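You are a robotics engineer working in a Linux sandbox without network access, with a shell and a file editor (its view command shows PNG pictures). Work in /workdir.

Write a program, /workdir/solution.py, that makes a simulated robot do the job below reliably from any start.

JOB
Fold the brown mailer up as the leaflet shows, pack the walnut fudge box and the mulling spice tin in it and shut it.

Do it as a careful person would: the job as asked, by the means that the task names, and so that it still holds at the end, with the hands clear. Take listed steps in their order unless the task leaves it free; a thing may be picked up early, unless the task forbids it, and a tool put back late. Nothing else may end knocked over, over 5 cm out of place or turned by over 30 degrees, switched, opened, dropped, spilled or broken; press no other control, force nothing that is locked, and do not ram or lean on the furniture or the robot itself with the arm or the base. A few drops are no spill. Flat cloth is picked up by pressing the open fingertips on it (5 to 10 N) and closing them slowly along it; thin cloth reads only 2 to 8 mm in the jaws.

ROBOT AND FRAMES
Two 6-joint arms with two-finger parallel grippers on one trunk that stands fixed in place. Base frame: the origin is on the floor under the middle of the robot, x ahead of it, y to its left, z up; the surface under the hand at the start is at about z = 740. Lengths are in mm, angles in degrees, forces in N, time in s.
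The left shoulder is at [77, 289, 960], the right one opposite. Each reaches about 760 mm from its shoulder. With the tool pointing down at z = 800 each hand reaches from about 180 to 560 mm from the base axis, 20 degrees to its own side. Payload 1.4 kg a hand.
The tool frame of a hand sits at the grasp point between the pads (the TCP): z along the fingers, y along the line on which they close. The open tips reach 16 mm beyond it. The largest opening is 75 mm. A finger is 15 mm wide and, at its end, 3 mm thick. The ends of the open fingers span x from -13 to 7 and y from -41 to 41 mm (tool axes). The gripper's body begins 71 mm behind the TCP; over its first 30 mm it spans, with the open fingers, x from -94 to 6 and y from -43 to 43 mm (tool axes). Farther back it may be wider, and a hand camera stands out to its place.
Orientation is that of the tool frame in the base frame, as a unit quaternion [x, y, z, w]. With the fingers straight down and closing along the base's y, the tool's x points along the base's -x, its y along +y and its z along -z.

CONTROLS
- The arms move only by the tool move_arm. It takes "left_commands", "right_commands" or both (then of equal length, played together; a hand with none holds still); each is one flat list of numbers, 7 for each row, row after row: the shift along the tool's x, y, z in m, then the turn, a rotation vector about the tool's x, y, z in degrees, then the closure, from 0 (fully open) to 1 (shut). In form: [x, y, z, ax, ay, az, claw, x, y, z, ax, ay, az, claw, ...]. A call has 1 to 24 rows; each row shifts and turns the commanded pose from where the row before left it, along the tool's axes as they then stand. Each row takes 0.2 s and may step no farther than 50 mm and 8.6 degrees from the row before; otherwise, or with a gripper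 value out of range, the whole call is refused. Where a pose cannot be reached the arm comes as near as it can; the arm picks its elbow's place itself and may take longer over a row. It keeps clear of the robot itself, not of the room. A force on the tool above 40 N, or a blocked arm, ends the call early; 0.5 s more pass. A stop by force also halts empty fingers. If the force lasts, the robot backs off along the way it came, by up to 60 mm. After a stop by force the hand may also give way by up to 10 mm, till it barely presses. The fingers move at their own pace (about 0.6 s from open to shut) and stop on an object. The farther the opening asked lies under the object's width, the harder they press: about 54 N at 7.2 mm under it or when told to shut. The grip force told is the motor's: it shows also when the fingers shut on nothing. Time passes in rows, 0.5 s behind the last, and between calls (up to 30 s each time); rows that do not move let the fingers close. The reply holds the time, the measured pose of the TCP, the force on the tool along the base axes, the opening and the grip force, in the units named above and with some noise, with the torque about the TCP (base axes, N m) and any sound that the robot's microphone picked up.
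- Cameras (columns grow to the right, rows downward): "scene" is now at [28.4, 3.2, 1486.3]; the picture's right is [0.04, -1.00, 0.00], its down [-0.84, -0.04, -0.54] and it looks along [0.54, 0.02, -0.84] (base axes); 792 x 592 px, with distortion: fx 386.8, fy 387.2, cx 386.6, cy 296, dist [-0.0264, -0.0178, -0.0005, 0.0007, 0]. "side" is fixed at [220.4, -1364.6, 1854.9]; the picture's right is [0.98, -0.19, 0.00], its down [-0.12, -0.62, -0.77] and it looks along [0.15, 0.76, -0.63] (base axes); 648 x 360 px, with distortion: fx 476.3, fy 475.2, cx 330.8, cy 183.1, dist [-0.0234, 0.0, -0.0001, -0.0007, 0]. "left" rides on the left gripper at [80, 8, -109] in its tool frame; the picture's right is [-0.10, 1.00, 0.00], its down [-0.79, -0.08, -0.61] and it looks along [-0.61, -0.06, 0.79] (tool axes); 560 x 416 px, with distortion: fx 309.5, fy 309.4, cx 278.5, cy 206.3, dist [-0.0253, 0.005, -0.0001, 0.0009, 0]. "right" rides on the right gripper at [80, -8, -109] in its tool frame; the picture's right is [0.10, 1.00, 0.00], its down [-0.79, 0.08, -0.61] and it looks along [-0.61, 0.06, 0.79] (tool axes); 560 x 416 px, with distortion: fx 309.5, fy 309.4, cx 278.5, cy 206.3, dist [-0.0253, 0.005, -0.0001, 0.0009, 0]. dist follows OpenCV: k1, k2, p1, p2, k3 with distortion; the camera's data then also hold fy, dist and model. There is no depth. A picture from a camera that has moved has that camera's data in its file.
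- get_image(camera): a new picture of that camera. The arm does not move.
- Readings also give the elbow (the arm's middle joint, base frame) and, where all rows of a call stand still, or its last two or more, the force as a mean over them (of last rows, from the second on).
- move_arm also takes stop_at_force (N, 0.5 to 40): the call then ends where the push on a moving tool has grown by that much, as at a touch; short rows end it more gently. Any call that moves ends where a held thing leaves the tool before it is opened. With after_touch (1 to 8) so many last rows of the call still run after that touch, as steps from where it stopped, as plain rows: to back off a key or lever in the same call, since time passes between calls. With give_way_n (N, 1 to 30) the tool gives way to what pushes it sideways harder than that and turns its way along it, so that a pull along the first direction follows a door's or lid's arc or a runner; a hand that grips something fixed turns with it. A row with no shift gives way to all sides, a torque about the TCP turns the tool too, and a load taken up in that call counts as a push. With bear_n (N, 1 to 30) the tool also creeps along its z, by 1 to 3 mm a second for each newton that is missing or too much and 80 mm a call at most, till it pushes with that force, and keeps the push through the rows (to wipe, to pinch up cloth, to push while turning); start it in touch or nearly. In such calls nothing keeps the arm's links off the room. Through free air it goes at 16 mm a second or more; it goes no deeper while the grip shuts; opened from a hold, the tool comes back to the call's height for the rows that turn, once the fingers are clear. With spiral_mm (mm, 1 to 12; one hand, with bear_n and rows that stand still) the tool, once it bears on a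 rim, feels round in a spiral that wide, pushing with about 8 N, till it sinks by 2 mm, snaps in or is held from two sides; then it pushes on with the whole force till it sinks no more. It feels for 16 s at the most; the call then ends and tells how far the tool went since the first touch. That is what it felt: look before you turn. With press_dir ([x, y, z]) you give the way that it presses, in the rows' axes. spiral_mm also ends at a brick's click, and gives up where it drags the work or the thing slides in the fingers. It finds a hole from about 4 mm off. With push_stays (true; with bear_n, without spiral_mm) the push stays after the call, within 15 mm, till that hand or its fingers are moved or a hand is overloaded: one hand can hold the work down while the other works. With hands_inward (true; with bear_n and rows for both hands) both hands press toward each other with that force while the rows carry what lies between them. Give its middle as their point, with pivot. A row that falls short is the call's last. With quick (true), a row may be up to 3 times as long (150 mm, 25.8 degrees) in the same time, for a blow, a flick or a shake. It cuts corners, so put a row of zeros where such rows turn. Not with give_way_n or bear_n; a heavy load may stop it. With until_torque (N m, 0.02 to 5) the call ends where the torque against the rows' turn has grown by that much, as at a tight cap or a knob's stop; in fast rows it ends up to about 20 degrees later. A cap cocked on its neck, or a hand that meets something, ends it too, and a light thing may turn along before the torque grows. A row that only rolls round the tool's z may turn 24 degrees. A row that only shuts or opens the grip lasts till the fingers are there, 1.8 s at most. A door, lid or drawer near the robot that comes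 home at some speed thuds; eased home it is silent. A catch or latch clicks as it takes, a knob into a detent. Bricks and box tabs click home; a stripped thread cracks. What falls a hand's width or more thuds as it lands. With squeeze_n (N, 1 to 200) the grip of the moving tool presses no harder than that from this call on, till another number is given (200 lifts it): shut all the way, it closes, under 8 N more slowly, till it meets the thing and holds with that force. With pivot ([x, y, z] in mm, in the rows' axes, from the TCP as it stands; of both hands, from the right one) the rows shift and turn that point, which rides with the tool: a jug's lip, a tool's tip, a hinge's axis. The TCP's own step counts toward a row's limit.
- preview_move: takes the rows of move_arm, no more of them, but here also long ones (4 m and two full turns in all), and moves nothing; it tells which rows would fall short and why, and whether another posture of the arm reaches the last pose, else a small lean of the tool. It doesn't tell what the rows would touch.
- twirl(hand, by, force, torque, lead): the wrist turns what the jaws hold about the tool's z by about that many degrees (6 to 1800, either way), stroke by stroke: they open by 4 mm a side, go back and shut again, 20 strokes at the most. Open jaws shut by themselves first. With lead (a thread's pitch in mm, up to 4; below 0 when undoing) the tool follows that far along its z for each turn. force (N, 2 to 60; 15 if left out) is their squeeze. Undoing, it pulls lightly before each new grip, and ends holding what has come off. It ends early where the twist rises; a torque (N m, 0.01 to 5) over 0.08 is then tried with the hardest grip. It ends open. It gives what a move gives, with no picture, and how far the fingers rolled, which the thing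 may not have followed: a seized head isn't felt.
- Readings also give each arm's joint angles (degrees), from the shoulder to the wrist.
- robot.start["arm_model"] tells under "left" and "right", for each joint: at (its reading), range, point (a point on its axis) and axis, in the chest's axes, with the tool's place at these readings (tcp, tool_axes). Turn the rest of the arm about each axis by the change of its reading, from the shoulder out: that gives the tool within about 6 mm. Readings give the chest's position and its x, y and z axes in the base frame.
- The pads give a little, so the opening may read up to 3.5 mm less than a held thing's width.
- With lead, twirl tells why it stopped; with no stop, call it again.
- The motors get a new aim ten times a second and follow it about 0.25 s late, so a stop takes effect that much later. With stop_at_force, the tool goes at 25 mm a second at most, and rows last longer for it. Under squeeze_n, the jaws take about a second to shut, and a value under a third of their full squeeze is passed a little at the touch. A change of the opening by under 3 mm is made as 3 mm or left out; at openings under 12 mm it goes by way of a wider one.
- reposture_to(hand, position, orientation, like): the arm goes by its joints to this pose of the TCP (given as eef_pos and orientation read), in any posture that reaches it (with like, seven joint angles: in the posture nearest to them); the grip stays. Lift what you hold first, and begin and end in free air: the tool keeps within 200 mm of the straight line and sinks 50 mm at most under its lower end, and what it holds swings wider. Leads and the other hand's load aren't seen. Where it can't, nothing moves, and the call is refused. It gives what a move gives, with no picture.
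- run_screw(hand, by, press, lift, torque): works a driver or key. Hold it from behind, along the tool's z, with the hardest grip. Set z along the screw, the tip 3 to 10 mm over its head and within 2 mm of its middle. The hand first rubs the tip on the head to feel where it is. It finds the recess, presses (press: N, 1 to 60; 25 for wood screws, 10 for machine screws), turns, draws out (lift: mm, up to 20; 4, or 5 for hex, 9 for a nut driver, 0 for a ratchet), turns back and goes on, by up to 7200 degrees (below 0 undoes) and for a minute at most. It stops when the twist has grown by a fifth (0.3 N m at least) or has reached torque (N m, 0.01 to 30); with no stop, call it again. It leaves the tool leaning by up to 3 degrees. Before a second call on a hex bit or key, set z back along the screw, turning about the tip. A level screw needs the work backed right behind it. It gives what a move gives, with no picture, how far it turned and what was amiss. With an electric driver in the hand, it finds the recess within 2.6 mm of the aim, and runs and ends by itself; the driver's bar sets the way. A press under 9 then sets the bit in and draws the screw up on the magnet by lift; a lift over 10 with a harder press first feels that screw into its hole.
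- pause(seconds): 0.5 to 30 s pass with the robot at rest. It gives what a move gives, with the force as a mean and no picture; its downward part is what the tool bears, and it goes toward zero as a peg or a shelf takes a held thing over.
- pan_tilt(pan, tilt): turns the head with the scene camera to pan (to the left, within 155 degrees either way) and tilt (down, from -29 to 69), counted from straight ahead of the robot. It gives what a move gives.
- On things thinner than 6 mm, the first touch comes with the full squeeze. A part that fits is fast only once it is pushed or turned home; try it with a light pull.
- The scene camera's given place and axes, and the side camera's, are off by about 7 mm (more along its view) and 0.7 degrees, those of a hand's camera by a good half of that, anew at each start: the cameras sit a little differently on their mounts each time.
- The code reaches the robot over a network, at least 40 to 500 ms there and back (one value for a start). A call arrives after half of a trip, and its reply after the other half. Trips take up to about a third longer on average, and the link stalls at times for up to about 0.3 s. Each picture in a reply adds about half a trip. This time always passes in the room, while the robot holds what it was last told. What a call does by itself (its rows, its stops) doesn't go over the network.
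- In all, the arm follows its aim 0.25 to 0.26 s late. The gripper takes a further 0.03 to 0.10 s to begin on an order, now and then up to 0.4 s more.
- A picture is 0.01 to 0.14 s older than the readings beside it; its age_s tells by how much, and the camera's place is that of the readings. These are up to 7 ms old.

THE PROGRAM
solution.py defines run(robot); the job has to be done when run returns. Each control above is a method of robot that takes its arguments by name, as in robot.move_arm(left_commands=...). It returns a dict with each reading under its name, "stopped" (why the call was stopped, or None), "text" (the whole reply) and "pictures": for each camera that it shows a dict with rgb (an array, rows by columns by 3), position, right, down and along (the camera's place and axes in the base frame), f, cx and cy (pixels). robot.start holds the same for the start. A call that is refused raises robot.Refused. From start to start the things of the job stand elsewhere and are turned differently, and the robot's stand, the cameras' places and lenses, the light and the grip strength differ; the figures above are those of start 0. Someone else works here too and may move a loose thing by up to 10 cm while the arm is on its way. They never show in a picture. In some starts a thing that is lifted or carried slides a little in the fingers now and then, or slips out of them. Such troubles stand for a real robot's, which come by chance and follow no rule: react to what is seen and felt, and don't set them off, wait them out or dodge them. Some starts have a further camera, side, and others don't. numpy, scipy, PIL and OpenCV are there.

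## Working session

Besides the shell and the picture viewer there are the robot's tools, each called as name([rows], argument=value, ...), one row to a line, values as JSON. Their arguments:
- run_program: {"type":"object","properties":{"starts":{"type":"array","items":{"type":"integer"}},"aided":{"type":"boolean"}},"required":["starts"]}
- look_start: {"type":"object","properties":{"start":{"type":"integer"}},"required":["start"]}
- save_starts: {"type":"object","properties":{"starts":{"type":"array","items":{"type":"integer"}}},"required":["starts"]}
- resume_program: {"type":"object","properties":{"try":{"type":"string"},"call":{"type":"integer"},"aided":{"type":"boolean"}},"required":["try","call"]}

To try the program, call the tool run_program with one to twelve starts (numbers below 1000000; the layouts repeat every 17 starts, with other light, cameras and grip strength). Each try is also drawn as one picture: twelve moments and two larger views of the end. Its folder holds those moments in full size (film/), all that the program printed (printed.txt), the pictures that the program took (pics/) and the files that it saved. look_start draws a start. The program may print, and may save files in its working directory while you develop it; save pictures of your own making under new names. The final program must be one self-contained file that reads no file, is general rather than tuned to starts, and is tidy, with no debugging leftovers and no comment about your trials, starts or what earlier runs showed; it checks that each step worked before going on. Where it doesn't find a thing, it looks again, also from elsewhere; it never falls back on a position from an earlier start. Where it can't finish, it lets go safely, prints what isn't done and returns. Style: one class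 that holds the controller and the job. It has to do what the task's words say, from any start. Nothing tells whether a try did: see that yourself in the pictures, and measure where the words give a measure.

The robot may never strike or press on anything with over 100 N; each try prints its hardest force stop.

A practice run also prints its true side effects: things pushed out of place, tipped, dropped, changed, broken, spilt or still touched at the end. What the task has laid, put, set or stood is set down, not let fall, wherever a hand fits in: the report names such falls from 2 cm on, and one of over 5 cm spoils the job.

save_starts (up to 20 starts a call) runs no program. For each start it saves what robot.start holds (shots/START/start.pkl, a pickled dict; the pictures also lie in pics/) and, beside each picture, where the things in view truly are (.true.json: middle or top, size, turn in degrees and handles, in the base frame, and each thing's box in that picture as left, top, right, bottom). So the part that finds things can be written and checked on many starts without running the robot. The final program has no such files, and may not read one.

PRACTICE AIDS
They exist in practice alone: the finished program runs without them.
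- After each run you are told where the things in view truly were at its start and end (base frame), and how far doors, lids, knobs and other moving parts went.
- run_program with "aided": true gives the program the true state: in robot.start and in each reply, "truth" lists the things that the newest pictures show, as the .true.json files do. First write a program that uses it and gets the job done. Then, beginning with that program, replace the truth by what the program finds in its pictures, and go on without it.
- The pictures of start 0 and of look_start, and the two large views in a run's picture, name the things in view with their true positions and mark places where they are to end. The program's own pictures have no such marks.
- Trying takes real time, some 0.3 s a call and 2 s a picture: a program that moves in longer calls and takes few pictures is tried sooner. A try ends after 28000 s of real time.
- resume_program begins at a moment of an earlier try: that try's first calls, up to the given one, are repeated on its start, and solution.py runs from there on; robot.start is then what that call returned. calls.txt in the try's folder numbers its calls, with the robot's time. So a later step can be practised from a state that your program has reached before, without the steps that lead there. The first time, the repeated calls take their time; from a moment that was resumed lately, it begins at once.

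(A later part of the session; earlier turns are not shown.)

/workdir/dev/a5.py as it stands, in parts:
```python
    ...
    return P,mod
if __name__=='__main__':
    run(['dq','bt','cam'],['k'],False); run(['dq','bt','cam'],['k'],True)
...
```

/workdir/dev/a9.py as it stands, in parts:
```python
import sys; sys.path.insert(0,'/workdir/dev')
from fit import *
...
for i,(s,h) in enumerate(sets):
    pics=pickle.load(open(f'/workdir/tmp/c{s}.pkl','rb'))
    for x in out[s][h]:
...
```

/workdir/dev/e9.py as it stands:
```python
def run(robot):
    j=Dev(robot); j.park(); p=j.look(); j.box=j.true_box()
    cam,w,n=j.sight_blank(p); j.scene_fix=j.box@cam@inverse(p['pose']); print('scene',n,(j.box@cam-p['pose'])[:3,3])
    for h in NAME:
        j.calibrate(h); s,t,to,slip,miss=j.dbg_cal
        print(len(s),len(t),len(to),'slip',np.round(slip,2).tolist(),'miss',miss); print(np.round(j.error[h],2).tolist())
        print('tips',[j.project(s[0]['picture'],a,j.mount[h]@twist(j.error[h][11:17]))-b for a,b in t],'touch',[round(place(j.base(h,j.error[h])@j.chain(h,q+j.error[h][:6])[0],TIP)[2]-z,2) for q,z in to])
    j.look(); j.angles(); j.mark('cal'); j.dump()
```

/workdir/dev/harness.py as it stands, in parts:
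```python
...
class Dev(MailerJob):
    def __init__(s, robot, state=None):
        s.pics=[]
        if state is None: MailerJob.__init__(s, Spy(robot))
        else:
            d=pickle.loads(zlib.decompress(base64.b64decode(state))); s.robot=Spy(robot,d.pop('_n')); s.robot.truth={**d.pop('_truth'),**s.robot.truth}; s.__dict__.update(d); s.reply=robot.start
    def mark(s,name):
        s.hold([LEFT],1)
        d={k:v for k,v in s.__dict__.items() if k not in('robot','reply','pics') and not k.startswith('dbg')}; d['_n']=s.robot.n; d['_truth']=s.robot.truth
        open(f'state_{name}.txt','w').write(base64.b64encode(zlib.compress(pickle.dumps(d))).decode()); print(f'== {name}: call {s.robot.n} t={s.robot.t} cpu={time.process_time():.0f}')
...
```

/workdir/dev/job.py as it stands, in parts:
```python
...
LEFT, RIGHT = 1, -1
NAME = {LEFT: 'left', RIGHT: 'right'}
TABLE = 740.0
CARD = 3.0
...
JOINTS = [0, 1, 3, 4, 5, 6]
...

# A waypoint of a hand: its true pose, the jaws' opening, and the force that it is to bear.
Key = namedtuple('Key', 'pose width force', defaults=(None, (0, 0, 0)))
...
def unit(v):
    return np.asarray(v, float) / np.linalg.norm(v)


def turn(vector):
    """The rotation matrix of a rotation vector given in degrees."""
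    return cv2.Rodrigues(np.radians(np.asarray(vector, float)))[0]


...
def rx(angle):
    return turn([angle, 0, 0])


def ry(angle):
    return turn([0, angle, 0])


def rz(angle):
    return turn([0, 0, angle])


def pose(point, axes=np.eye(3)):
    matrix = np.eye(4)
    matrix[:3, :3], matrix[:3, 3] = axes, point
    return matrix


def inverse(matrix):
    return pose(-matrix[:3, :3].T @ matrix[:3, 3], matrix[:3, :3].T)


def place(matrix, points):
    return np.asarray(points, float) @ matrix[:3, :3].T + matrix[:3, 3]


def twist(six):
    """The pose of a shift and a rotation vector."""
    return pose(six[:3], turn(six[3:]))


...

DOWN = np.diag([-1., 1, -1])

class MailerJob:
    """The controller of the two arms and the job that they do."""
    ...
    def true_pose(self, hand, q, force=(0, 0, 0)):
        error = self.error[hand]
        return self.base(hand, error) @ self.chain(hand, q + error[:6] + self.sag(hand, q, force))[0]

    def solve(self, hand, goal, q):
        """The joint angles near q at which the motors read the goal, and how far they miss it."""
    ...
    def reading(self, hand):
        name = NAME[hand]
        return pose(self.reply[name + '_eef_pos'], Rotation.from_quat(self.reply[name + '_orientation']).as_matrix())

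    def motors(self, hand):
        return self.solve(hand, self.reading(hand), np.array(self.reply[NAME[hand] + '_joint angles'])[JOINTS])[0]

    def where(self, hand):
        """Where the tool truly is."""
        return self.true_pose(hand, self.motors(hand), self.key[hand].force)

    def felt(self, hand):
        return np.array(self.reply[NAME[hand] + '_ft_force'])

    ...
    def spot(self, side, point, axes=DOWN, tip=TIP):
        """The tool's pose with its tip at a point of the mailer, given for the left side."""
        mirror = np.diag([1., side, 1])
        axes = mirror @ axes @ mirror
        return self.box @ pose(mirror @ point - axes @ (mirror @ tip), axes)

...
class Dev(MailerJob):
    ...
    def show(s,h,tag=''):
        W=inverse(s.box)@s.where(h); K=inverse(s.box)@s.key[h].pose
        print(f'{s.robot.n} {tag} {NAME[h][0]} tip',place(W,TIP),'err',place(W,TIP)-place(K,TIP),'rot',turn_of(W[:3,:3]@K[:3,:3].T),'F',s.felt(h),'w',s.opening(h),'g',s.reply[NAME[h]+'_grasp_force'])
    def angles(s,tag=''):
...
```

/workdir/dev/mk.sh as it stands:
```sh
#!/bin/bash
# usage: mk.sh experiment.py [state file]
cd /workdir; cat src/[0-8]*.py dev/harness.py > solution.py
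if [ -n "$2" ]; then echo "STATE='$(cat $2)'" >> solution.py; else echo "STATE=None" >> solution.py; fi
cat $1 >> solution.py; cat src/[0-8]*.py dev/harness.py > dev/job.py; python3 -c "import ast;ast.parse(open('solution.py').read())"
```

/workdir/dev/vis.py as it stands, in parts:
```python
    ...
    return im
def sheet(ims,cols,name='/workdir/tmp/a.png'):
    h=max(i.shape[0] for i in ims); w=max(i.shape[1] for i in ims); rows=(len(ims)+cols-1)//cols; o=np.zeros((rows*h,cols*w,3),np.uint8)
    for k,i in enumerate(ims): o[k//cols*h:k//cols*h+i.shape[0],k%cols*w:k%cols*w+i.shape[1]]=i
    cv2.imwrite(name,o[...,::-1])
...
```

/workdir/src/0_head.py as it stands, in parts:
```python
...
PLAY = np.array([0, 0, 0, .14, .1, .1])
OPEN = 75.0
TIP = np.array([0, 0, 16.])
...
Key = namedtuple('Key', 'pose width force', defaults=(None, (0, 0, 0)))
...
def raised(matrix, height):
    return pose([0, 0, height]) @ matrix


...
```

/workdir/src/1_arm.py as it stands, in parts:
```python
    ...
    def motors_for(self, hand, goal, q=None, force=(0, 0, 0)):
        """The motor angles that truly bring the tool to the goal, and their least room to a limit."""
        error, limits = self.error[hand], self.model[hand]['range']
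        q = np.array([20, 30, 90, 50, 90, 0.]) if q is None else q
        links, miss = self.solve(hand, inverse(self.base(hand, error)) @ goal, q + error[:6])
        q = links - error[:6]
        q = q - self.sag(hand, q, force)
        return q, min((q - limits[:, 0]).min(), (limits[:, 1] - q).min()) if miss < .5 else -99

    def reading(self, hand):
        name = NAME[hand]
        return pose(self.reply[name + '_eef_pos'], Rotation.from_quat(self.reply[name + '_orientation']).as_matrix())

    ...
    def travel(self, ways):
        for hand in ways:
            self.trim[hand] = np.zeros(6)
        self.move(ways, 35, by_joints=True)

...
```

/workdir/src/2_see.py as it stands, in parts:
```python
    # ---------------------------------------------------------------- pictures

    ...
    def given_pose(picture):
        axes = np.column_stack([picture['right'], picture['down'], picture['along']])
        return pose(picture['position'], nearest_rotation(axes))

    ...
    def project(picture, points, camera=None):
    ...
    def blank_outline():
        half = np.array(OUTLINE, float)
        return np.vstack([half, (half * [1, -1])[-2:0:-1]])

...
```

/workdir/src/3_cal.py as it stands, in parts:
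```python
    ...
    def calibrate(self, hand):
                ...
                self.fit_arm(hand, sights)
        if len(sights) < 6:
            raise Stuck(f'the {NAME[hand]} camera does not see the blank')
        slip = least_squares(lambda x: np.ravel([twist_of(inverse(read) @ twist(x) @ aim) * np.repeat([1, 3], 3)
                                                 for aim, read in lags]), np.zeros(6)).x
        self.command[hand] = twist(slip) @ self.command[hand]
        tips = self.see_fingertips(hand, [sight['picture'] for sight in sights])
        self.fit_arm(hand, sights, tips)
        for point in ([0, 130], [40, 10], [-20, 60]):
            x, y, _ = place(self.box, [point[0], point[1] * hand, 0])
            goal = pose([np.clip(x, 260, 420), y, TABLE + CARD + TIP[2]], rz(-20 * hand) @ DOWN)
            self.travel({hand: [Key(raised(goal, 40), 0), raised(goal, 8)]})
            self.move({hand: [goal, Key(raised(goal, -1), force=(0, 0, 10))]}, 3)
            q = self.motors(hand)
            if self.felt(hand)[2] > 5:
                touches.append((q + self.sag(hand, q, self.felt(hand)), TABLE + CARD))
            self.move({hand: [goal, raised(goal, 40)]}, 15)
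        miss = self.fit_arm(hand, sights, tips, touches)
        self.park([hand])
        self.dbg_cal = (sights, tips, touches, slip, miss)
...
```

run_program(starts=[9], aided=true)

```text
start 9: the program crashed; ended at 3 s after 2 calls; force stops 0; side effects: none; picture: runs/015_start9/film.png
truly, at the start (base frame, mm): brown mailer middle [405.0, -68.0, 741.0], turned -94.0 degrees; walnut fudge box middle [436.0, 265.0, 750.0], turned -119.0 degrees; brown mailer inside top [409.0, -68.0, 743.0], turned -94.0 degrees; mulling spice tin middle [462.0, -382.0, 749.0], turned -77.0 degrees; brown mailer right outer wall middle [396.0, -198.0, 741.0], turned to -0.0 degrees (shut 90.0, open 0.0); brown mailer right front ear middle [307.0, -183.0, 741.0], turned to -0.0 degrees (shut 90.0, open 0.0); brown mailer right wall top middle [393.0, -233.0, 741.0], turned to 0.0 degrees (shut 90.0, open 0.0); brown mailer right inner wall middle [391.0, -267.0, 741.0], turned to 0.0 degrees (shut 90.0, open 0.0); brown mailer front wall middle [315.0, -62.0, 741.0], turned to 0.0 degrees (shut 90.0, open 0.0); brown mailer right back ear middle [485.0, -195.0, 741.0], turned to 0.0 degrees (shut 90.0, open 0.0); brown mailer back wall middle [495.0, -74.0, 741.0], turned to -0.0 degrees (shut 90.0, open 0.0); brown mailer right lid wing middle [577.0, -191.0, 741.0], turned to 0.0 degrees (shut 90.0, open 0.0); brown mailer left front ear middle [324.0, 59.0, 741.0], turned to -0.0 degrees (shut 90.0, open 0.0); brown mailer left outer wall middle [414.0, 61.0, 741.0], turned to -0.0 degrees (shut 90.0, open 0.0); brown mailer lid middle [584.0, -81.0, 741.0], turned to -0.0 degrees (shut 90.0, open 0.0); brown mailer left back ear middle [502.0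, 47.0, 741.0], turned to 0.0 degrees (shut 90.0, open 0.0)
truly, at the end (base frame, mm): brown mailer middle [405.0, -68.0, 741.0], turned -94.0 degrees; walnut fudge box middle [436.0, 265.0, 750.0], turned -119.0 degrees; brown mailer inside top [409.0, -68.0, 743.0], turned -94.0 degrees; mulling spice tin middle [462.0, -382.0, 749.0], turned -77.0 degrees; brown mailer right inner wall middle [391.0, -267.0, 741.0], turned to 0.0 degrees (shut 90.0, open 0.0); brown mailer right wall top middle [393.0, -233.0, 741.0], turned to 0.0 degrees (shut 90.0, open 0.0); brown mailer right front ear middle [307.0, -183.0, 741.0], turned to -0.0 degrees (shut 90.0, open 0.0); brown mailer right outer wall middle [396.0, -198.0, 741.0], turned to -0.0 degrees (shut 90.0, open 0.0); brown mailer right back ear middle [485.0, -195.0, 741.0], turned to 0.0 degrees (shut 90.0, open 0.0); brown mailer left inner wall middle [418.0, 130.0, 741.0], turned to 0.0 degrees (shut 90.0, open 0.0); brown mailer left wall top middle [416.0, 96.0, 741.0], turned to 0.0 degrees (shut 90.0, open 0.0); brown mailer front wall middle [315.0, -62.0, 741.0], turned to 0.0 degrees (shut 90.0, open 0.0); brown mailer left front ear middle [324.0, 59.0, 741.0], turned to -0.0 degrees (shut 90.0, open 0.0); brown mailer right lid wing middle [577.0, -191.0, 741.0], turned to 0.0 degrees (shut 90.0, open 0.0); brown mailer left outer wall middle [414.0, 61.0, 741.0], turned to -0.0 degrees (shut 90.0, open 0.0)
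truly, parts that move: brown mailer right outer wall turns from 90 (shut) to 0 (open) degrees: -0 at the start, -0 to -0 on the way, -0 at the end; brown mailer right front ear turns from 90 (shut) to 0 (open) degrees: -0 at the start, -0 to -0 on the way, -0 at the end; brown mailer right wall top turns from 90 (shut) to 0 (open) degrees: 0 at the start, 0 to 0 on the way, 0 at the end; brown mailer right inner wall turns from 90 (shut) to 0 (open) degrees: 0 at the start, 0 to 0 on the way, 0 at the end; brown mailer front wall turns from 90 (shut) to 0 (open) degrees: 0 at the start, 0 to 0 on the way, 0 at the end; brown mailer right back ear turns from 90 (shut) to 0 (open) degrees: 0 at the start, 0 to 0 on the way, 0 at the end; brown mailer back wall turns from 90 (shut) to 0 (open) degrees: -0 at the start, -0 to -0 on the way, -0 at the end; brown mailer right lid wing turns from 90 (shut) to 0 (open) degrees: 0 at the start, 0 to 0 on the way, 0 at the end
Traceback (most recent call last):
  File "solution.py", line 512, in run
    cam,w,n=j.sight_blank(p); j.scene_fix=j.box@cam@inverse(p['pose']); print('scene',n,(j.box@cam-p['pose'])[:3,3])
            ~~~~~~~~~~~~~^^^
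  File "solution.py", line 363, in sight_blank
    edges, across, good = self.card_edges(picture, camera, points, normals, reach)
                          ~~~~~~~~~~~~~~~^^^^^^^^^^^^^^^^^^^^^^^^^^^^^^^^^^^^^^^^^
  File "solution.py", line 339, in card_edges
    pixels = self.project(picture, points, camera)
  File "solution.py", line 313, in project
    k1, k2, p1, p2 = (picture.get('dist') or [0] * 4)[:4]
                      ^^^^^^^^^^^^^^^^^^^^^^^^^^^^^^
ValueError: The truth value of an array with more than one element is ambiguous. Use a.any() or a.all()
```

```bash
cd /workdir; python3 - <<'E'
s=open('src/2_see.py').read()
s=s.replace("(picture.get('dist') or [0] * 4)[:4]","picture.get('dist', [0] * 4)[:4]")
open('src/2_see.py','w').write(s)
s=open('src/0_head.py').read()
s=s.replace("# A waypoint of","""# The panels of the left half as they lie flat: parent, a point of the crease, its axis, corners.
PANELS = {
    'floor': (None, None, None, [(-59, 98), (59, 98)]),
    'front': ('floor', (-59, 0), (0, 1), [(-121.5, 95), (-59, 95)]),
    'back': ('floor', (59, 0), (0, -1), [(59, 95), (121.5, 95)]),
    'lid': ('back', (122, 0), (0, -1), [(122, 87), (236, 87)]),
    'tuck': ('lid', (236, 0), (0, -1), [(236, 82), (277, 82), (287, 77), (291.5, 67)]),
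    'front ear': ('front', (0, 95), (1, 0), [(-118, 95), (-118, 124), (-103.5, 148.3), (-62, 148.3), (-62, 95)]),
    'back ear': ('back', (0, 95), (1, 0), [(62, 95), (62, 148.3), (103.5, 148.3), (118, 124), (118, 95)]),
    'outer': ('floor', (0, 98.2), (1, 0), [(-59.5, 98), (-59.5, 161), (59.5, 161), (59.5, 98)]),
    'top': ('outer', (0, 161.3), (1, 0), [(-56, 161.3), (-56, 168.6), (56, 168.6), (56, 161.3)]),
    'inner': ('top', (0, 168.6), (1, 0), [(-56, 168.6), (-54.5, 227), (54.5, 227), (56, 168.6)]),
    'wing': ('lid', (0, 87), (1, 0), [(124, 87), (127, 98), (133, 108.5), (143, 120), (156, 131), (172, 140),
                                      (212, 140), (228, 87)]),
}
WHOLE = ('floor', 'front', 'back', 'lid', 'tuck')

# A waypoint of""")
s=s.replace("DOWN = np.diag","""def panel_frames(folds):
    \"\"\"For each (panel, side) the pose that takes its flat corners to where the folds put them.\"\"\"
    frames = {('floor', 0): np.eye(4)}
    for name, (parent, point, axis, _) in list(PANELS.items())[1:]:
        for side in (0,) if name in WHOLE else (LEFT, RIGHT):
            crease = np.array([point[0], point[1] * side, CARD / 2])
            spin = turn(np.array([axis[0] * side, axis[1], 0]) * folds.get((name, side), 0))
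            frames[name, side] = frames[parent, 0 if parent in WHOLE else side] @ pose(crease - spin @ crease, spin)
    return frames


def panel_corners(name, side):
    corners = np.array(PANELS[name][3], float)
    return corners * [1, side] if side else np.vstack([corners, corners[::-1] * [1, -1]])


DOWN = np.diag""")
open('src/0_head.py','w').write(s)
E
cat > dev/fake.py <<'E'
import sys; sys.path.insert(0,'/workdir/dev')
from job import *
from scipy.spatial import ConvexHull
def boxpts(x,y,z): return np.array([[a,b,c] for a in x for b in y for c in z],float)
def hand_parts(w):
    parts=[]
    for s in(1,-1):
        sec=[(16,-3,6,2.5),(0,-15,6,5),(-20,-35,6,10),(-35,-50,6,18),(-52,-94,6,28),(-66,-94,6,28)]
        for a,b in zip(sec,sec[1:]):
            parts.append(('f%+d'%s,np.vstack([boxpts([x0,x1],[s*w/2,s*min(w/2+t,max(52,w/2+18))],[z]) for z,x0,x1,t in(a,b)])))
    parts.append(('rail',boxpts([-94,6],[-52,52],[-66,-100])))
    t=np.linspace(0,6.28,10); parts.append(('motor',np.array([[-44+31*np.cos(a),31*np.sin(a),z] for a in t for z in(-100,-190)])))
    parts.append(('wrist',boxpts([-80,-8],[-40,40],[-190,-275])))
    parts.append(('cam',boxpts([69,91],[-19,19],[-98,-122]))); parts.append(('stalk',np.vstack([boxpts([70,80],[-6,6],[-112,-120]),boxpts([-15,-5],[-6,6],[-135,-145])])))
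    return parts
_c={}
def hand_cloud(w):
    w=round(w)
    if w not in _c:
        P=[];L=[]
        for n,p in hand_parts(w):
            for tri in ConvexHull(p).simplices:
                a,b,c=p[tri]; k=int(max(np.linalg.norm(b-a),np.linalg.norm(c-a),np.linalg.norm(c-b))/(2.5 if n[0]=='f' else 6))+1
                g=np.array([(i/k,j/k) for i in range(k+1) for j in range(k+1-i)]); q=a+g[:,:1]*(b-a)+g[:,1:]*(c-a); P.append(q); L+=[n]*len(q)
        P=np.vstack(P); _,i=np.unique(np.round(P/1.5),axis=0,return_index=True); _c[w]=(P[i],np.array(L)[i])
    return _c[w]
def polydist(P,c):
    d=np.full(len(P),1e9); ins=np.ones(len(P),bool); sg=np.sign(np.sum(c[:,0]*np.roll(c[:,1],-1)-c[:,1]*np.roll(c[:,0],-1)))
    for a,b in zip(c,np.roll(c,-1,0)):
        e=b-a; t=np.clip((P-a)@e/(e@e),0,1); d=np.minimum(d,np.linalg.norm(P-a-t[:,None]*e,axis=1)); ins&=sg*(e[0]*(P[:,1]-a[1])-e[1]*(P[:,0]-a[0]))>=0
    return np.where(ins,-d,d)
def clear(B,folds,M,w,lim=8):
    P,L=hand_cloud(w); W=place(M,P); out={}
    def rec(n,d):
        i=d.argmin()
        if d[i]<lim: out[n]=(round(float(d[i]),1),f'{L[i]}@{P[i,2]:.0f}' if L[i][0]=='f' else str(L[i]))
    rec('table',W[:,2]-TABLE); rec('deck',np.maximum(W[:,0]-152,W[:,2]-895)-10)
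    for k,Fr in panel_frames(folds).items():
        Q=place(inverse(B@Fr),W); d=polydist(Q[:,:2],panel_corners(*k)); h=np.abs(Q[:,2]-1.5)-1.5
        rec(k[0]+' LR'[k[1]].strip(),np.where((d<0)&(h<0),np.maximum(d,h),np.hypot(np.maximum(d,0),np.maximum(h,0))))
    return out
def handgap(A,wa,Bm,wb):
    from scipy.spatial import cKDTree
    return cKDTree(place(A,hand_cloud(wa)[0][::3])).query(place(Bm,hand_cloud(wb)[0][::3]))[0].min()
def draw(B,folds,tools,az=200,el=25,size=(420,330),sc=.8,ctr=(20,0,70)):
    a,e=np.radians([az,el]); d=np.array([np.cos(a)*np.cos(e),np.sin(a)*np.cos(e),np.sin(e)]); r=unit(np.cross([0,0,1],d)); u=np.cross(d,r)
    im=np.full((size[1],size[0],3),235,np.uint8); zb=np.full(im.shape[:2],-1e9); faces=[]
    for k,Fr in panel_frames(folds).items():
        c=panel_corners(*k); faces.append((place(Fr,np.c_[c,np.full(len(c),1.5)]),np.array([215,170,110]),1))
    for (M,w),col in zip(tools,([90,110,200],[90,180,110])):
        for n,p in hand_parts(w):
            for t in ConvexHull(p).simplices: faces.append((place(inverse(B)@M,p[t]),np.array(col),0))
    gy,gx=np.mgrid[:size[1],:size[0]]
    for f,col,ed in faces:
        q=np.c_[(f-ctr)@r*sc+size[0]/2,-(f-ctr)@u*sc+size[1]/2]; n=np.cross(f[1]-f[0],f[-1]-f[0]); n/=np.linalg.norm(n)+1e-9
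        m=np.zeros(im.shape[:2],np.uint8); cv2.fillPoly(m,[np.round(q).astype(np.int32)],1)
        if ed: cv2.polylines(m,[np.round(q).astype(np.int32)],True,2)
        c=np.linalg.lstsq(np.c_[q,np.ones(len(q))],f@d,rcond=None)[0]; ok=m>0; z=np.full(m.shape,-1e9); z[ok]=np.clip(c[0]*gx[ok]+c[1]*gy[ok]+c[2],(f@d).min(),(f@d).max()); ok&=z>zb
        zb[ok]=z[ok]; im[ok]=col*(.55+.45*abs(n@unit([.3,.5,.8]))); im[ok&(m==2)]=40
    return im
def sheet(ims,cols,name='/workdir/tmp/a.png'):
    h=max(i.shape[0] for i in ims); w=max(i.shape[1] for i in ims); rows=(len(ims)+cols-1)//cols; o=np.zeros((rows*h,cols*w,3),np.uint8)
    for k,i in enumerate(ims): o[k//cols*h:k//cols*h+i.shape[0],k%cols*w:k%cols*w+i.shape[1]]=i
    cv2.imwrite(name,o[...,::-1])
class Refused(Exception): pass
class Fake:
    Refused=Refused
    def __init__(s,n=9,state=None):
        s.start=pickle.load(open(f'/workdir/shots/{n}/start.pkl','rb')); s.k=MailerJob(s); s.r=dict(s.start); s.t=0
        import json; s.start['truth']=s.truth=json.load(open(f'/workdir/shots/{n}/pics/000_scene.true.json'))
        m=s.truth[0]; s.B=pose([*m['centre'][:2],TABLE],rz(m['yaw']+90)); s.cmd=dict(s.k.command); s.q=dict(s.k.joints); s.w={h:75 for h in NAME}; s.trace=[]
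        if state:
            d=pickle.loads(zlib.decompress(base64.b64decode(state))); s.cmd=dict(d['command']); s.q=dict(d['joints']); s.k.error=d['error']; s.B=d['box']; s.w={h:d['key'][h].width for h in NAME}
            s.truth=list(d['_truth'].values()); s.start={**s.start,**s.reply()}
    def reply(s):
        r=dict(time_s=round(s.t,1),stopped=None,text='',truth=s.truth,pictures={})
        for h,n in NAME.items():
            q=np.zeros(7); q[JOINTS]=s.q[h]
            r.update({n+'_eef_pos':s.cmd[h][:3,3],n+'_orientation':Rotation.from_matrix(s.cmd[h][:3,:3]).as_quat(),n+'_joint angles':q,n+'_width':s.w[h],n+'_ft_force':[0,0,0.],n+'_grasp_force':0,n+'_moment':[0,0,0]})
        return r
    def move_arm(s,left_commands=None,right_commands=None,**kw):
        C={h:np.reshape(c,(-1,7)) for h,c in((1,left_commands),(-1,right_commands)) if c is not None}; n={len(c) for c in C.values()}; assert len(n)==1; n=n.pop(); assert n<=24
        for i in range(n):
            for h,c in C.items():
                x=c[i]
                if np.linalg.norm(x[:3])>.05 or np.linalg.norm(x[3:6])>8.6: raise Refused(f'row too long {x}')
                s.cmd[h]=s.cmd[h]@twist(np.r_[x[:3]*1000,x[3:6]]); s.q[h],e=s.k.solve(h,s.cmd[h],s.q[h]); s.w[h]=75*(1-x[6]); assert e<1
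            s.t+=.2
        s.t+=.7; return s.reply()
    def pause(s,seconds): return s.reply()
    def get_image(s,camera):
        p=dict(s.start['pictures'][camera]); h={'left':1,'right':-1}.get(camera)
        if h:
            C=s.k.true_pose(h,s.q[h])@s.k.mount[h]; p.update(position=C[:3,3],right=C[:3,0],down=C[:3,1],along=C[:3,2])
        C=s.k.given_pose(p); im=np.zeros_like(p['rgb']); im[:]=(150,155,135); o=s.k.blank_outline(); o=np.vstack([a+(b-a)*np.linspace(0,1,8)[:,None] for a,b in zip(o,np.roll(o,-1,0))])
        cv2.fillPoly(im,[(s.k.project(p,place(s.B,np.c_[o,o[:,0]*0+3]),C).clip(-3e3,3e3)*16).astype(np.int32)],(205,165,110),cv2.LINE_AA,4)
        if h:
            for n,pt in hand_parts(s.w[h])[:10]: cv2.fillConvexPoly(im,cv2.convexHull((s.k.project(p,pt,s.k.mount[h])*16).astype(np.int32)),(50,50,50),cv2.LINE_AA,4)
        p['rgb']=im; return dict(pictures={camera:p},text='',stopped=None,truth=s.truth)
if __name__=='__main__':
    import runpy,os; os.chdir('/workdir/tmp'); g=runpy.run_path('/workdir/solution.py'); g['run'](Fake(int(sys.argv[1]),g.get('STATE')))
E
dev/mk.sh dev/e9.py; time python3 dev/fake.py 9
```

```text
Traceback (most recent call last):
  File "/workdir/dev/fake.py", line 101, in <module>
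    import runpy,os; os.chdir('/workdir/tmp'); g=runpy.run_path('/workdir/solution.py'); g['run'](Fake(int(sys.argv[1]),g.get('STATE')))
                                                                                                  ~~~~^^^^^^^^^^^^^^^^^^^^^^^^^^^^^^^^^
  File "/workdir/dev/fake.py", line 71, in __init__
    m=s.truth[0]; s.B=pose([*m['centre'][:2],TABLE],rz(m['yaw']+90)); s.cmd=dict(s.k.command); s.q=dict(s.k.joints); s.w={h:75 for h in NAME}; s.trace=[]
      ~~~~~~~^^^
KeyError: 0

real	0m0.461s
user	0m0.538s
sys	0m0.064s
```

```bash
cd /workdir; python3 -c "
import json; t=json.load(open('shots/9/pics/000_scene.true.json')); print(t.keys())"; sed -i "s#000_scene.true.json'))#000_scene.true.json'))['things']#" dev/fake.py;  time python3 dev/fake.py 9
```

```text
dict_keys(['time_s', 'things'])
scene 375 [ 6.2 -1.8 -4.2]Traceback (most recent call last):
  File "/workdir/dev/fake.py", line 101, in <module>
    import runpy,os; os.chdir('/workdir/tmp'); g=runpy.run_path('/workdir/solution.py'); g['run'](Fake(int(sys.argv[1]),g.get('STATE')))
                                                                                         ~~~~~~~~^^^^^^^^^^^^^^^^^^^^^^^^^^^^^^^^^^^^^^^
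  File "/workdir/solution.py", line 547, in run
    j.calibrate(h); s,t,to,slip,miss=j.dbg_cal
    ~~~~~~~~~~~^^^
  File "/workdir/solution.py", line 492, in calibrate
    self.move({hand: [goal, Key(raised(goal, -1), force=(0, 0, 10))]}, 3)
    ~~~~~~~~~^^^^^^^^^^^^^^^^^^^^^^^^^^^^^^^^^^^^^^^^^^^^^^^^^^^^^^^^^^^^
  File "/workdir/solution.py", line 297, in move
    self.play({hand: self.rows(hand, keys, step, by_joints) for hand, keys in ways.items()}, **options)
                     ~~~~~~~~~^^^^^^^^^^^^^^^^^^^^^^^^^^^^^
  File "/workdir/solution.py", line 290, in rows
    raise Stuck(f'the {NAME[hand]} hand cannot reach {np.round(goal[:3, 3])} {np.round(q)}')
<run_path>.Stuck: the left hand cannot reach [411. -52. 764.] [43. 86. 13. 81. 89. 23.]

real	0m4.286s
user	0m4.349s
sys	0m0.136s
```

```bash
cd /workdir; python3 - <<'E'
s=open('src/3_cal.py').read()
old=s[s.index("        for point in ([0, 130]"):s.index("            self.travel({hand: [Key(raised(goal, 40), 0)")]
new="""        points = (0, 130), (20, 20), (-80, 50), (90, 70), (0, 195), (-25, 60), (170, 100), (-90, 115)
        goals = [pose(place(self.box, [u, v * hand, CARD + TIP[2]]), rz(-20 * hand) @ DOWN) for u, v in points]
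        for goal in [goal for goal in goals if goal[0, 3] > 230 and self.reaches(hand, [raised(goal, 30), goal], 4)][:3]:
"""
s=s.replace(old,new).replace("raised(goal, 40)","raised(goal, 30)")
open('src/3_cal.py','w').write(s)
s=open('src/1_arm.py').read()
s=s.replace("    def reading(self","""    def reaches(self, hand, goals, room):
        return all(self.motors_for(hand, goal)[1] > room for goal in goals)

    def reading(self""")
s=s.replace("        return q, min((q - limits[:, 0]).min(), (limits[:, 1] - q).min()) if miss < .5 else -99","        room = min((q - limits[:, 0]).min(), (limits[:, 1] - q).min(), q[2] - STRAIGHT)\n        return q, room if miss < .5 else -99")
open('src/1_arm.py','w').write(s)
s=open('src/0_head.py').read()
s=s.replace("OPEN = 75.0","STRAIGHT = 24.0  # the elbow's angle is kept above this, well short of a stretched arm\nOPEN = 75.0")
open('src/0_head.py','w').write(s)
E
dev/mk.sh dev/e9.py; time python3 dev/fake.py 9
```

```text
scene 375 [ 6.2 -1.8 -4.2]
12 2 0 slip [-0.02, -0.87, 0.06, -0.03, 0.01, 0.06] miss 0.5421695585688407
[0.04, -0.19, 0.13, 0.02, -0.03, -0.2, 0.6, -0.08, -1.16, 0.01, -0.79, -0.44, 0.62, -0.12, 0.06, 0.13, -0.19, 0.0]
tips [array([0.1, 1.5]), array([-0.3,  1.3])] touch []
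12 2 0 slip [0.94, 0.55, -0.07, -0.01, -0.01, -0.09] miss 0.5175659227175116
[0.02, -0.04, -0.02, 0.04, -0.01, -0.04, 0.15, -0.15, -0.65, -0.16, -0.79, 0.22, 0.7, 0.02, 0.09, -0.03, 0.03, 0.0]
tips [array([0.1, 1.2]), array([-0.2,  1.2])] touch []
72  box [405.0, -68.0, 741.0] -94.0 0 Traceback (most recent call last):
  File "/workdir/dev/fake.py", line 101, in <module>
    import runpy,os; os.chdir('/workdir/tmp'); g=runpy.run_path('/workdir/solution.py'); g['run'](Fake(int(sys.argv[1]),g.get('STATE')))
                                                                                         ~~~~~~~~^^^^^^^^^^^^^^^^^^^^^^^^^^^^^^^^^^^^^^^
  File "/workdir/solution.py", line 555, in run
    j.look(); j.angles(); j.mark('cal'); j.dump()
                          ~~~~~~^^^^^^^
  File "/workdir/solution.py", line 534, in mark
    open(f'state_{name}.txt','w').write(base64.b64encode(zlib.compress(pickle.dumps(d))).decode()); print(f'== {name}: call {s.robot.n} t={s.robot.t} cpu={time.process_time():.0f}')
                                                                       ~~~~~~~~~~~~^^^
_pickle.PicklingError: Can't pickle <class '<run_path>.Key'>: import of module '<run_path>' failed

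real	0m8.022s
user	0m8.060s
sys	0m0.156s
```

```bash
cd /workdir; python3 - <<'E'
s=open('dev/harness.py').read()
s=s.replace("d['_n']=s.robot.n;","d['key']={h:tuple(k) for h,k in s.key.items()}; d['_n']=s.robot.n;").replace("s.__dict__.update(d);","s.__dict__.update(d); s.key={h:Key(*k) for h,k in s.key.items()};")
open('dev/harness.py','w').write(s)
s=open('dev/fake.py').read()
s=s.replace("d['key'][h].width","d['key'][h][1]")
open('dev/fake.py','w').write(s)
E
dev/mk.sh dev/e9.py; python3 dev/fake.py 9 | tail -2
```

```text
72  box [405.0, -68.0, 741.0] -94.0 0 
== cal: call 73 t=129.3 cpu=8
```

run_program(starts=[9], aided=true)

```text
start 9: the program ran to its end; ended at 139 s after 73 calls; force stops 0; side effects: none; picture: runs/016_start9/film.png
truly, at the start (base frame, mm): brown mailer middle [405.0, -68.0, 741.0], turned -94.0 degrees; walnut fudge box middle [436.0, 265.0, 750.0], turned -119.0 degrees; brown mailer inside top [409.0, -68.0, 743.0], turned -94.0 degrees; mulling spice tin middle [462.0, -382.0, 749.0], turned -77.0 degrees; brown mailer right outer wall middle [396.0, -198.0, 741.0], turned to -0.0 degrees (shut 90.0, open 0.0); brown mailer right front ear middle [307.0, -183.0, 741.0], turned to -0.0 degrees (shut 90.0, open 0.0); brown mailer right wall top middle [393.0, -233.0, 741.0], turned to 0.0 degrees (shut 90.0, open 0.0); brown mailer right inner wall middle [391.0, -267.0, 741.0], turned to 0.0 degrees (shut 90.0, open 0.0); brown mailer front wall middle [315.0, -62.0, 741.0], turned to 0.0 degrees (shut 90.0, open 0.0); brown mailer right back ear middle [485.0, -195.0, 741.0], turned to 0.0 degrees (shut 90.0, open 0.0); brown mailer back wall middle [495.0, -74.0, 741.0], turned to -0.0 degrees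 (shut 90.0, open 0.0); brown mailer right lid wing middle [577.0, -191.0, 741.0], turned to 0.0 degrees (shut 90.0, open 0.0); brown mailer left front ear middle [324.0, 59.0, 741.0], turned to -0.0 degrees (shut 90.0, open 0.0); brown mailer left outer wall middle [414.0, 61.0, 741.0], turned to -0.0 degrees (shut 90.0, open 0.0); brown mailer lid middle [584.0, -81.0, 741.0], turned to -0.0 degrees (shut 90.0, open 0.0); brown mailer left back ear middle [502.0, 47.0, 741.0], turned to 0.0 degrees (shut 90.0, open 0.0)
truly, at the end (base frame, mm): brown mailer middle [405.0, -68.0, 742.0], turned -94.0 degrees; walnut fudge box middle [436.0, 265.0, 750.0], turned -119.0 degrees; brown mailer inside top [409.0, -68.0, 743.0], turned -94.0 degrees; mulling spice tin middle [462.0, -382.0, 749.0], turned -77.0 degrees; brown mailer right inner wall middle [391.0, -267.0, 742.0], turned to -0.0 degrees (shut 90.0, open 0.0); brown mailer right wall top middle [393.0, -233.0, 742.0], turned to 0.1 degrees (shut 90.0, open 0.0); brown mailer right front ear middle [307.0, -183.0, 742.0], turned to 0.0 degrees (shut 90.0, open 0.0); brown mailer right outer wall middle [396.0, -198.0, 742.0], turned to 0.0 degrees (shut 90.0, open 0.0); brown mailer right back ear middle [485.0, -195.0, 742.0], turned to 0.0 degrees (shut 90.0, open 0.0); brown mailer left inner wall middle [418.0, 130.0, 742.0], turned to 0.0 degrees (shut 90.0, open 0.0); brown mailer left wall top middle [416.0, 96.0, 742.0], turned to -0.0 degrees (shut 90.0, open 0.0); brown mailer front wall middle [315.0, -62.0, 742.0], turned to -0.0 degrees (shut 90.0, open 0.0); brown mailer left front ear middle [324.0, 59.0, 742.0], turned to 0.0 degrees (shut 90.0, open 0.0); brown mailer right lid wing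 middle [577.0, -191.0, 741.0], turned to 0.0 degrees (shut 90.0, open 0.0); brown mailer left outer wall middle [414.0, 61.0, 742.0], turned to 0.0 degrees (shut 90.0, open 0.0)
truly, parts that move: brown mailer right outer wall turns from 90 (shut) to 0 (open) degrees: -0 at the start, -0 to -0 on the way, 0 at the end; brown mailer right front ear turns from 90 (shut) to 0 (open) degrees: -0 at the start, -0 to -0 on the way, 0 at the end; brown mailer right wall top turns from 90 (shut) to 0 (open) degrees: 0 at the start, 0 to 0.1 on the way, 0.1 at the end; brown mailer right inner wall turns from 90 (shut) to 0 (open) degrees: 0 at the start, 0 to 0 on the way, -0 at the end; brown mailer front wall turns from 90 (shut) to 0 (open) degrees: 0 at the start, 0 to 0 on the way, -0 at the end; brown mailer right back ear turns from 90 (shut) to 0 (open) degrees: 0 at the start, 0 to 0 on the way, 0 at the end; brown mailer back wall turns from 90 (shut) to 0 (open) degrees: -0 at the start, -0 to -0 on the way, -0 at the end; brown mailer right lid wing turns from 90 (shut) to 0 (open) degrees: 0 at the start, 0 to 0 on the way, 0 at the end
scene 375 [-0.4 -4.3 -3.8]
11 2 3 slip [-1.46, 0.01, 1.07, -0.02, 0.11, 0.03] miss 1.2047038486739077
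[0.05, 0.6, -0.42, 2.37, 0.47, 0.86, 9.44, -0.38, -2.87, 0.36, -0.73, 0.65, -2.41, -1.8, -0.11, 0.15, -0.13, 0.0]
tips [array([-1. ,  0.3]), array([ 0.1, -0.7])] touch [np.float64(-0.03), np.float64(0.17), np.float64(0.15)]
12 2 3 slip [0.01, 2.26, 0.32, 0.1, 0.02, -0.02] miss 1.503222245831081
[-0.22, 0.84, 0.24, 0.76, -0.79, -0.61, 5.95, -0.01, -2.24, -0.28, -1.3, -1.17, -0.54, 6.6, -0.57, -0.24, 0.26, 0.01]
tips [array([-0.5, -0.8]), array([ 1.4, -0.2])] touch [np.float64(0.17), np.float64(0.13), np.float64(-0.16)]
72  box [405.0, -68.0, 742.0] -94.0 0 
== cal: call 73 t=138.6 cpu=8
```

```bash
cd /workdir; cat > dev/t4.py <<'E'
from fake import *
j=MailerJob(Fake(9))
for x in (350,400):
    j.box=pose([x,0,TABLE]); print('x',x)
    for v in (30,70):
      for phi in (0,15,30):
        o=[]
        for th in (0,20,35,50,60):
            G=j.spot(1,[-54,v,3],ry(th)@rx(-phi)@rz(90)@DOWN,[0,-35,16]); q,r=j.motors_for(1,G); o.append(f'{r:4.0f} '+str(q[2:].round().astype(int)))
        print(' front v',v,'phi',phi,*o)
    for phi in (0,15,30):
        o=[]
        for th in (0,20,35,50,60):
            G=j.spot(1,[55,110,3],ry(-th)@rx(-phi)@rz(90)@DOWN,[0,35,16]); q,r=j.motors_for(1,G); o.append(f'{r:4.0f} '+str(q[2:].round().astype(int)))
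        print(' back phi',phi,*o)
    for phi in (0,15,30):
        o=[]
        for th in (0,20,35,50,60):
            G=j.spot(1,[0,160,3],rx(th)@ry(-phi)@DOWN,[0,-35,16]); q,r=j.motors_for(1,G); o.append(f'{r:4.0f} '+str(q[2:].round().astype(int)))
        print(' side phi',phi,*o)
E
cd dev; python3 t4.py
```

```text
x 350
 front v 30 phi 0  -99 [127  25  89 130]  -11 [108  49  77 129]   -2 [ 91  69  70 120]   -2 [ 71  90  65 112]  -99 [ 54 100  63 106]
 front v 30 phi 15  -99 [139   6  78 130]   -8 [121  33  66 126]   -1 [105  54  59 119]    7 [ 87  76  54 111]   -3 [ 74  91  52 106]
 front v 30 phi 30  -11 [148 -16  65 129]   -7 [131  15  54 125]   -1 [117  38  48 119]    6 [101  61  43 112]   11 [ 90  77  41 107]
 front v 70 phi 0  -99 [134  22  89 130]   -5 [115  47  78 123]    2 [ 98  66  72 116]    2 [ 79  86  69 108]  -99 [ 65 100  67 104]
 front v 70 phi 15   -8 [144   4  77 126]   -1 [125  33  67 119]    5 [109  54  62 113]   11 [ 92  75  58 107]   -1 [ 80  89  57 102]
 front v 70 phi 30   -2 [151 -14  63 120]    3 [134  19  55 115]    7 [119  42  50 111]   13 [104  64  47 105]   10 [ 93  78  46 101]
 back phi 0    7 [ 96  40  90 111]    4 [121   9  98 114]    4 [136 -16 106 114]    5 [148 -46 114 113]    8 [153 -69 120 110]
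 back phi 15   13 [102  30  75 105]   11 [126  -2  81 107]   12 [140 -29  87 106]   13 [151 -60  92 105]    5 [155 -83  96 102]
 back phi 30   18 [106  22  60 100]   17 [126 -10  64 101]   18 [139 -36  67 100]   19 [148 -66  70  99]    1 [151 -87  72  97]
 side phi 0   57 [113  31  90  17]   42 [102  46 108  28]   27 [ 90  61 119  38]    9 [ 74  79 127  50]   -7 [ 61  95 131  59]
 side phi 15   44 [131  10  95  20]   56 [119  26 114  28]   46 [107  42 126  36]   26 [ 92  62 136  47]   10 [ 80  78 140  56]
 side phi 30   29 [146 -14 102  21]   40 [135   5 122  26]   44 [123  21 134  31]   34 [109  41 144  40]   28 [ 98  58 150  49]
x 400
 front v 30 phi 0  -99 [117  30  89 130]   -6 [ 95  56  78 124]    1 [ 74  78  72 117]  -99 [ 45 100  68 110]  -99 [  4 100  66 105]
 front v 30 phi 15   -9 [128  12  77 127]   -3 [108  41  67 121]    3 [ 89  64  61 115]    1 [ 67  87  57 109]  -99 [ 48 100  55 104]
 front v 30 phi 30   -5 [136  -6  64 123]   -1 [118  25  54 119]    3 [102  49  49 115]    9 [ 84  73  45 109]   -1 [ 70  89  43 104]
 front v 70 phi 0   -9 [124  27  90 127]   -1 [102  54  80 119]    5 [ 82  75  74 113]  -11 [ 57  99  71 106]  -99 [ 17 100  69 102]
 front v 70 phi 15   -2 [133  11  77 120]    3 [112  41  68 115]    8 [ 94  63  63 110]    2 [ 73  86  60 104]  -99 [ 57 100  59 101]
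 front v 70 phi 30    3 [139  -4  62 115]    7 [121  29  55 111]   11 [105  52  51 107]   13 [ 87  75  49 103]   -2 [ 74  90  47 100]
 back phi 0    9 [ 78  48  90 109]    7 [108  15  97 111]    7 [125 -11 104 111]    9 [138 -41 111 109]   12 [143 -63 116 106]
 back phi 15   14 [ 85  38  75 104]   14 [112   5  80 104]   14 [128 -22  85 104]   16 [140 -51  90 102]   16 [145 -72  93 100]
 back phi 30   19 [89 32 60 99]   18 [112  -1  63 100]   19 [126 -27  66  99]   20 [136 -55  68  98]   14 [140 -74  70  96]
 side phi 0   50 [99 38 90 15]   36 [ 87  52 108  25]   21 [ 74  67 120  34]    1 [ 55  87 129  46]  -99 [ 29 100 134  55]
 side phi 15   57 [118  15  94  17]   58 [107  30 114  23]   43 [ 95  45 127  30]   24 [ 80  64 138  41]    7 [ 66  81 143  50]
 side phi 30   40 [135  -9 100  18]   50 [125   6 120  20]   44 [114  20 134  24]   32 [101  38 146  31]   26 [ 90  54 152  39]
```

```bash
cd /workdir/dev; sed -i 's/rz(90)@DOWN,\[0,-35/rz(-90)@DOWN,[0,35/; s/ry(-th)@rx(-phi)@rz(90)@DOWN,\[0,35/ry(-th)@rx(-phi)@rz(-90)@DOWN,[0,-35/' t4.py; python3 t4.py | grep -v side
```

```text
x 350
 front v 30 phi 0   53 [107  35  89 -33]   31 [ 88  57  74 -42]   12 [ 69  76  65 -51]  -99 [ 40 100  59 -60]  -99 [ 27  96  56 -67]
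 front v 30 phi 15   53 [122  16  80 -36]   48 [104  40  65 -43]   27 [ 86  61  56 -51]    3 [ 63  85  49 -60]  -99 [ 40 100  46 -67]
 front v 30 phi 30   39 [136  -4  70 -38]   52 [118  23  54 -43]   44 [101  44  46 -49]   19 [ 81  69  39 -58]    0 [ 65  88  36 -65]
 front v 70 phi 0   58 [116  30  89 -36]   35 [ 98  53  75 -46]   16 [ 81  72  67 -54]   -7 [ 58  95  62 -64]  -99 [  9 100  59 -70]
 front v 70 phi 15   45 [130  13  79 -41]   49 [111  39  65 -48]   28 [ 94  60  57 -56]    5 [ 73  83  52 -64]  -12 [ 55 100  49 -71]
 front v 70 phi 30   33 [142  -4  67 -44]   52 [123  24  54 -50]   41 [106  47  47 -56]   17 [ 87  71  41 -64]    0 [ 72  88  39 -70]
 back phi 0   42 [ 81  46  90 -58]   63 [107  18 102 -55]   53 [122  -4 112 -54]   42 [133 -29 123 -56]   37 [138 -48 131 -60]
 back phi 15   53 [ 93  35  76 -63]   57 [118   4  87 -61]   42 [133 -20  96 -62]   31 [144 -48 106 -64]   19 [149 -69 112 -68]
 back phi 30   51 [101  25  62 -67]   50 [125  -7  70 -67]   35 [140 -32  77 -68]   24 [151 -62  85 -70]    3 [154 -85  90 -74]
x 400
 front v 30 phi 0   49 [ 97  39  89 -39]   23 [ 74  65  75 -47]   -1 [ 47  89  67 -55]  -99 [ 21  97  61 -63]  -99 [ 17  96  58 -69]
 front v 30 phi 15   62 [113  21  79 -42]   40 [ 91  48  65 -49]   16 [ 68  72  57 -55]  -99 [ 28 100  51 -64]  -99 [ 29  94  48 -69]
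 front v 30 phi 30   49 [126   3  67 -45]   52 [105  32  54 -49]   32 [ 85  56  46 -55]    4 [ 59  84  41 -62]  -99 [ 25 100  38 -68]
 front v 70 phi 0   54 [107  34  90 -42]   28 [ 85  60  76 -51]    5 [ 62  83  69 -58]  -99 [ 26 100  64 -66]  -99 [ 21  96  62 -72]
 front v 70 phi 15   55 [120  19  78 -47]   41 [ 98  47  66 -54]   18 [ 77  70  59 -60]  -10 [ 48  98  54 -68]  -99 [ -1 100  51 -73]
 front v 70 phi 30   43 [132   3  65 -51]   52 [110  34  54 -55]   30 [ 90  58  48 -61]    4 [ 66  84  43 -68]  -99 [ 44 100  41 -73]
 back phi 0   32 [ 62  56  90 -61]   59 [ 94  23 100 -59]   59 [111  -1 110 -59]   51 [124 -27 119 -61]   41 [130 -47 126 -65]
 back phi 15   44 [ 75  44  76 -66]   53 [105  10  85 -65]   53 [122 -15  93 -65]   41 [134 -43 101 -68]   25 [140 -63 107 -72]
 back phi 30   48 [ 85  34  61 -70]   49 [112   1  68 -69]   47 [128 -25  74 -70]   34 [140 -54  81 -73]   13 [145 -75  85 -76]
```

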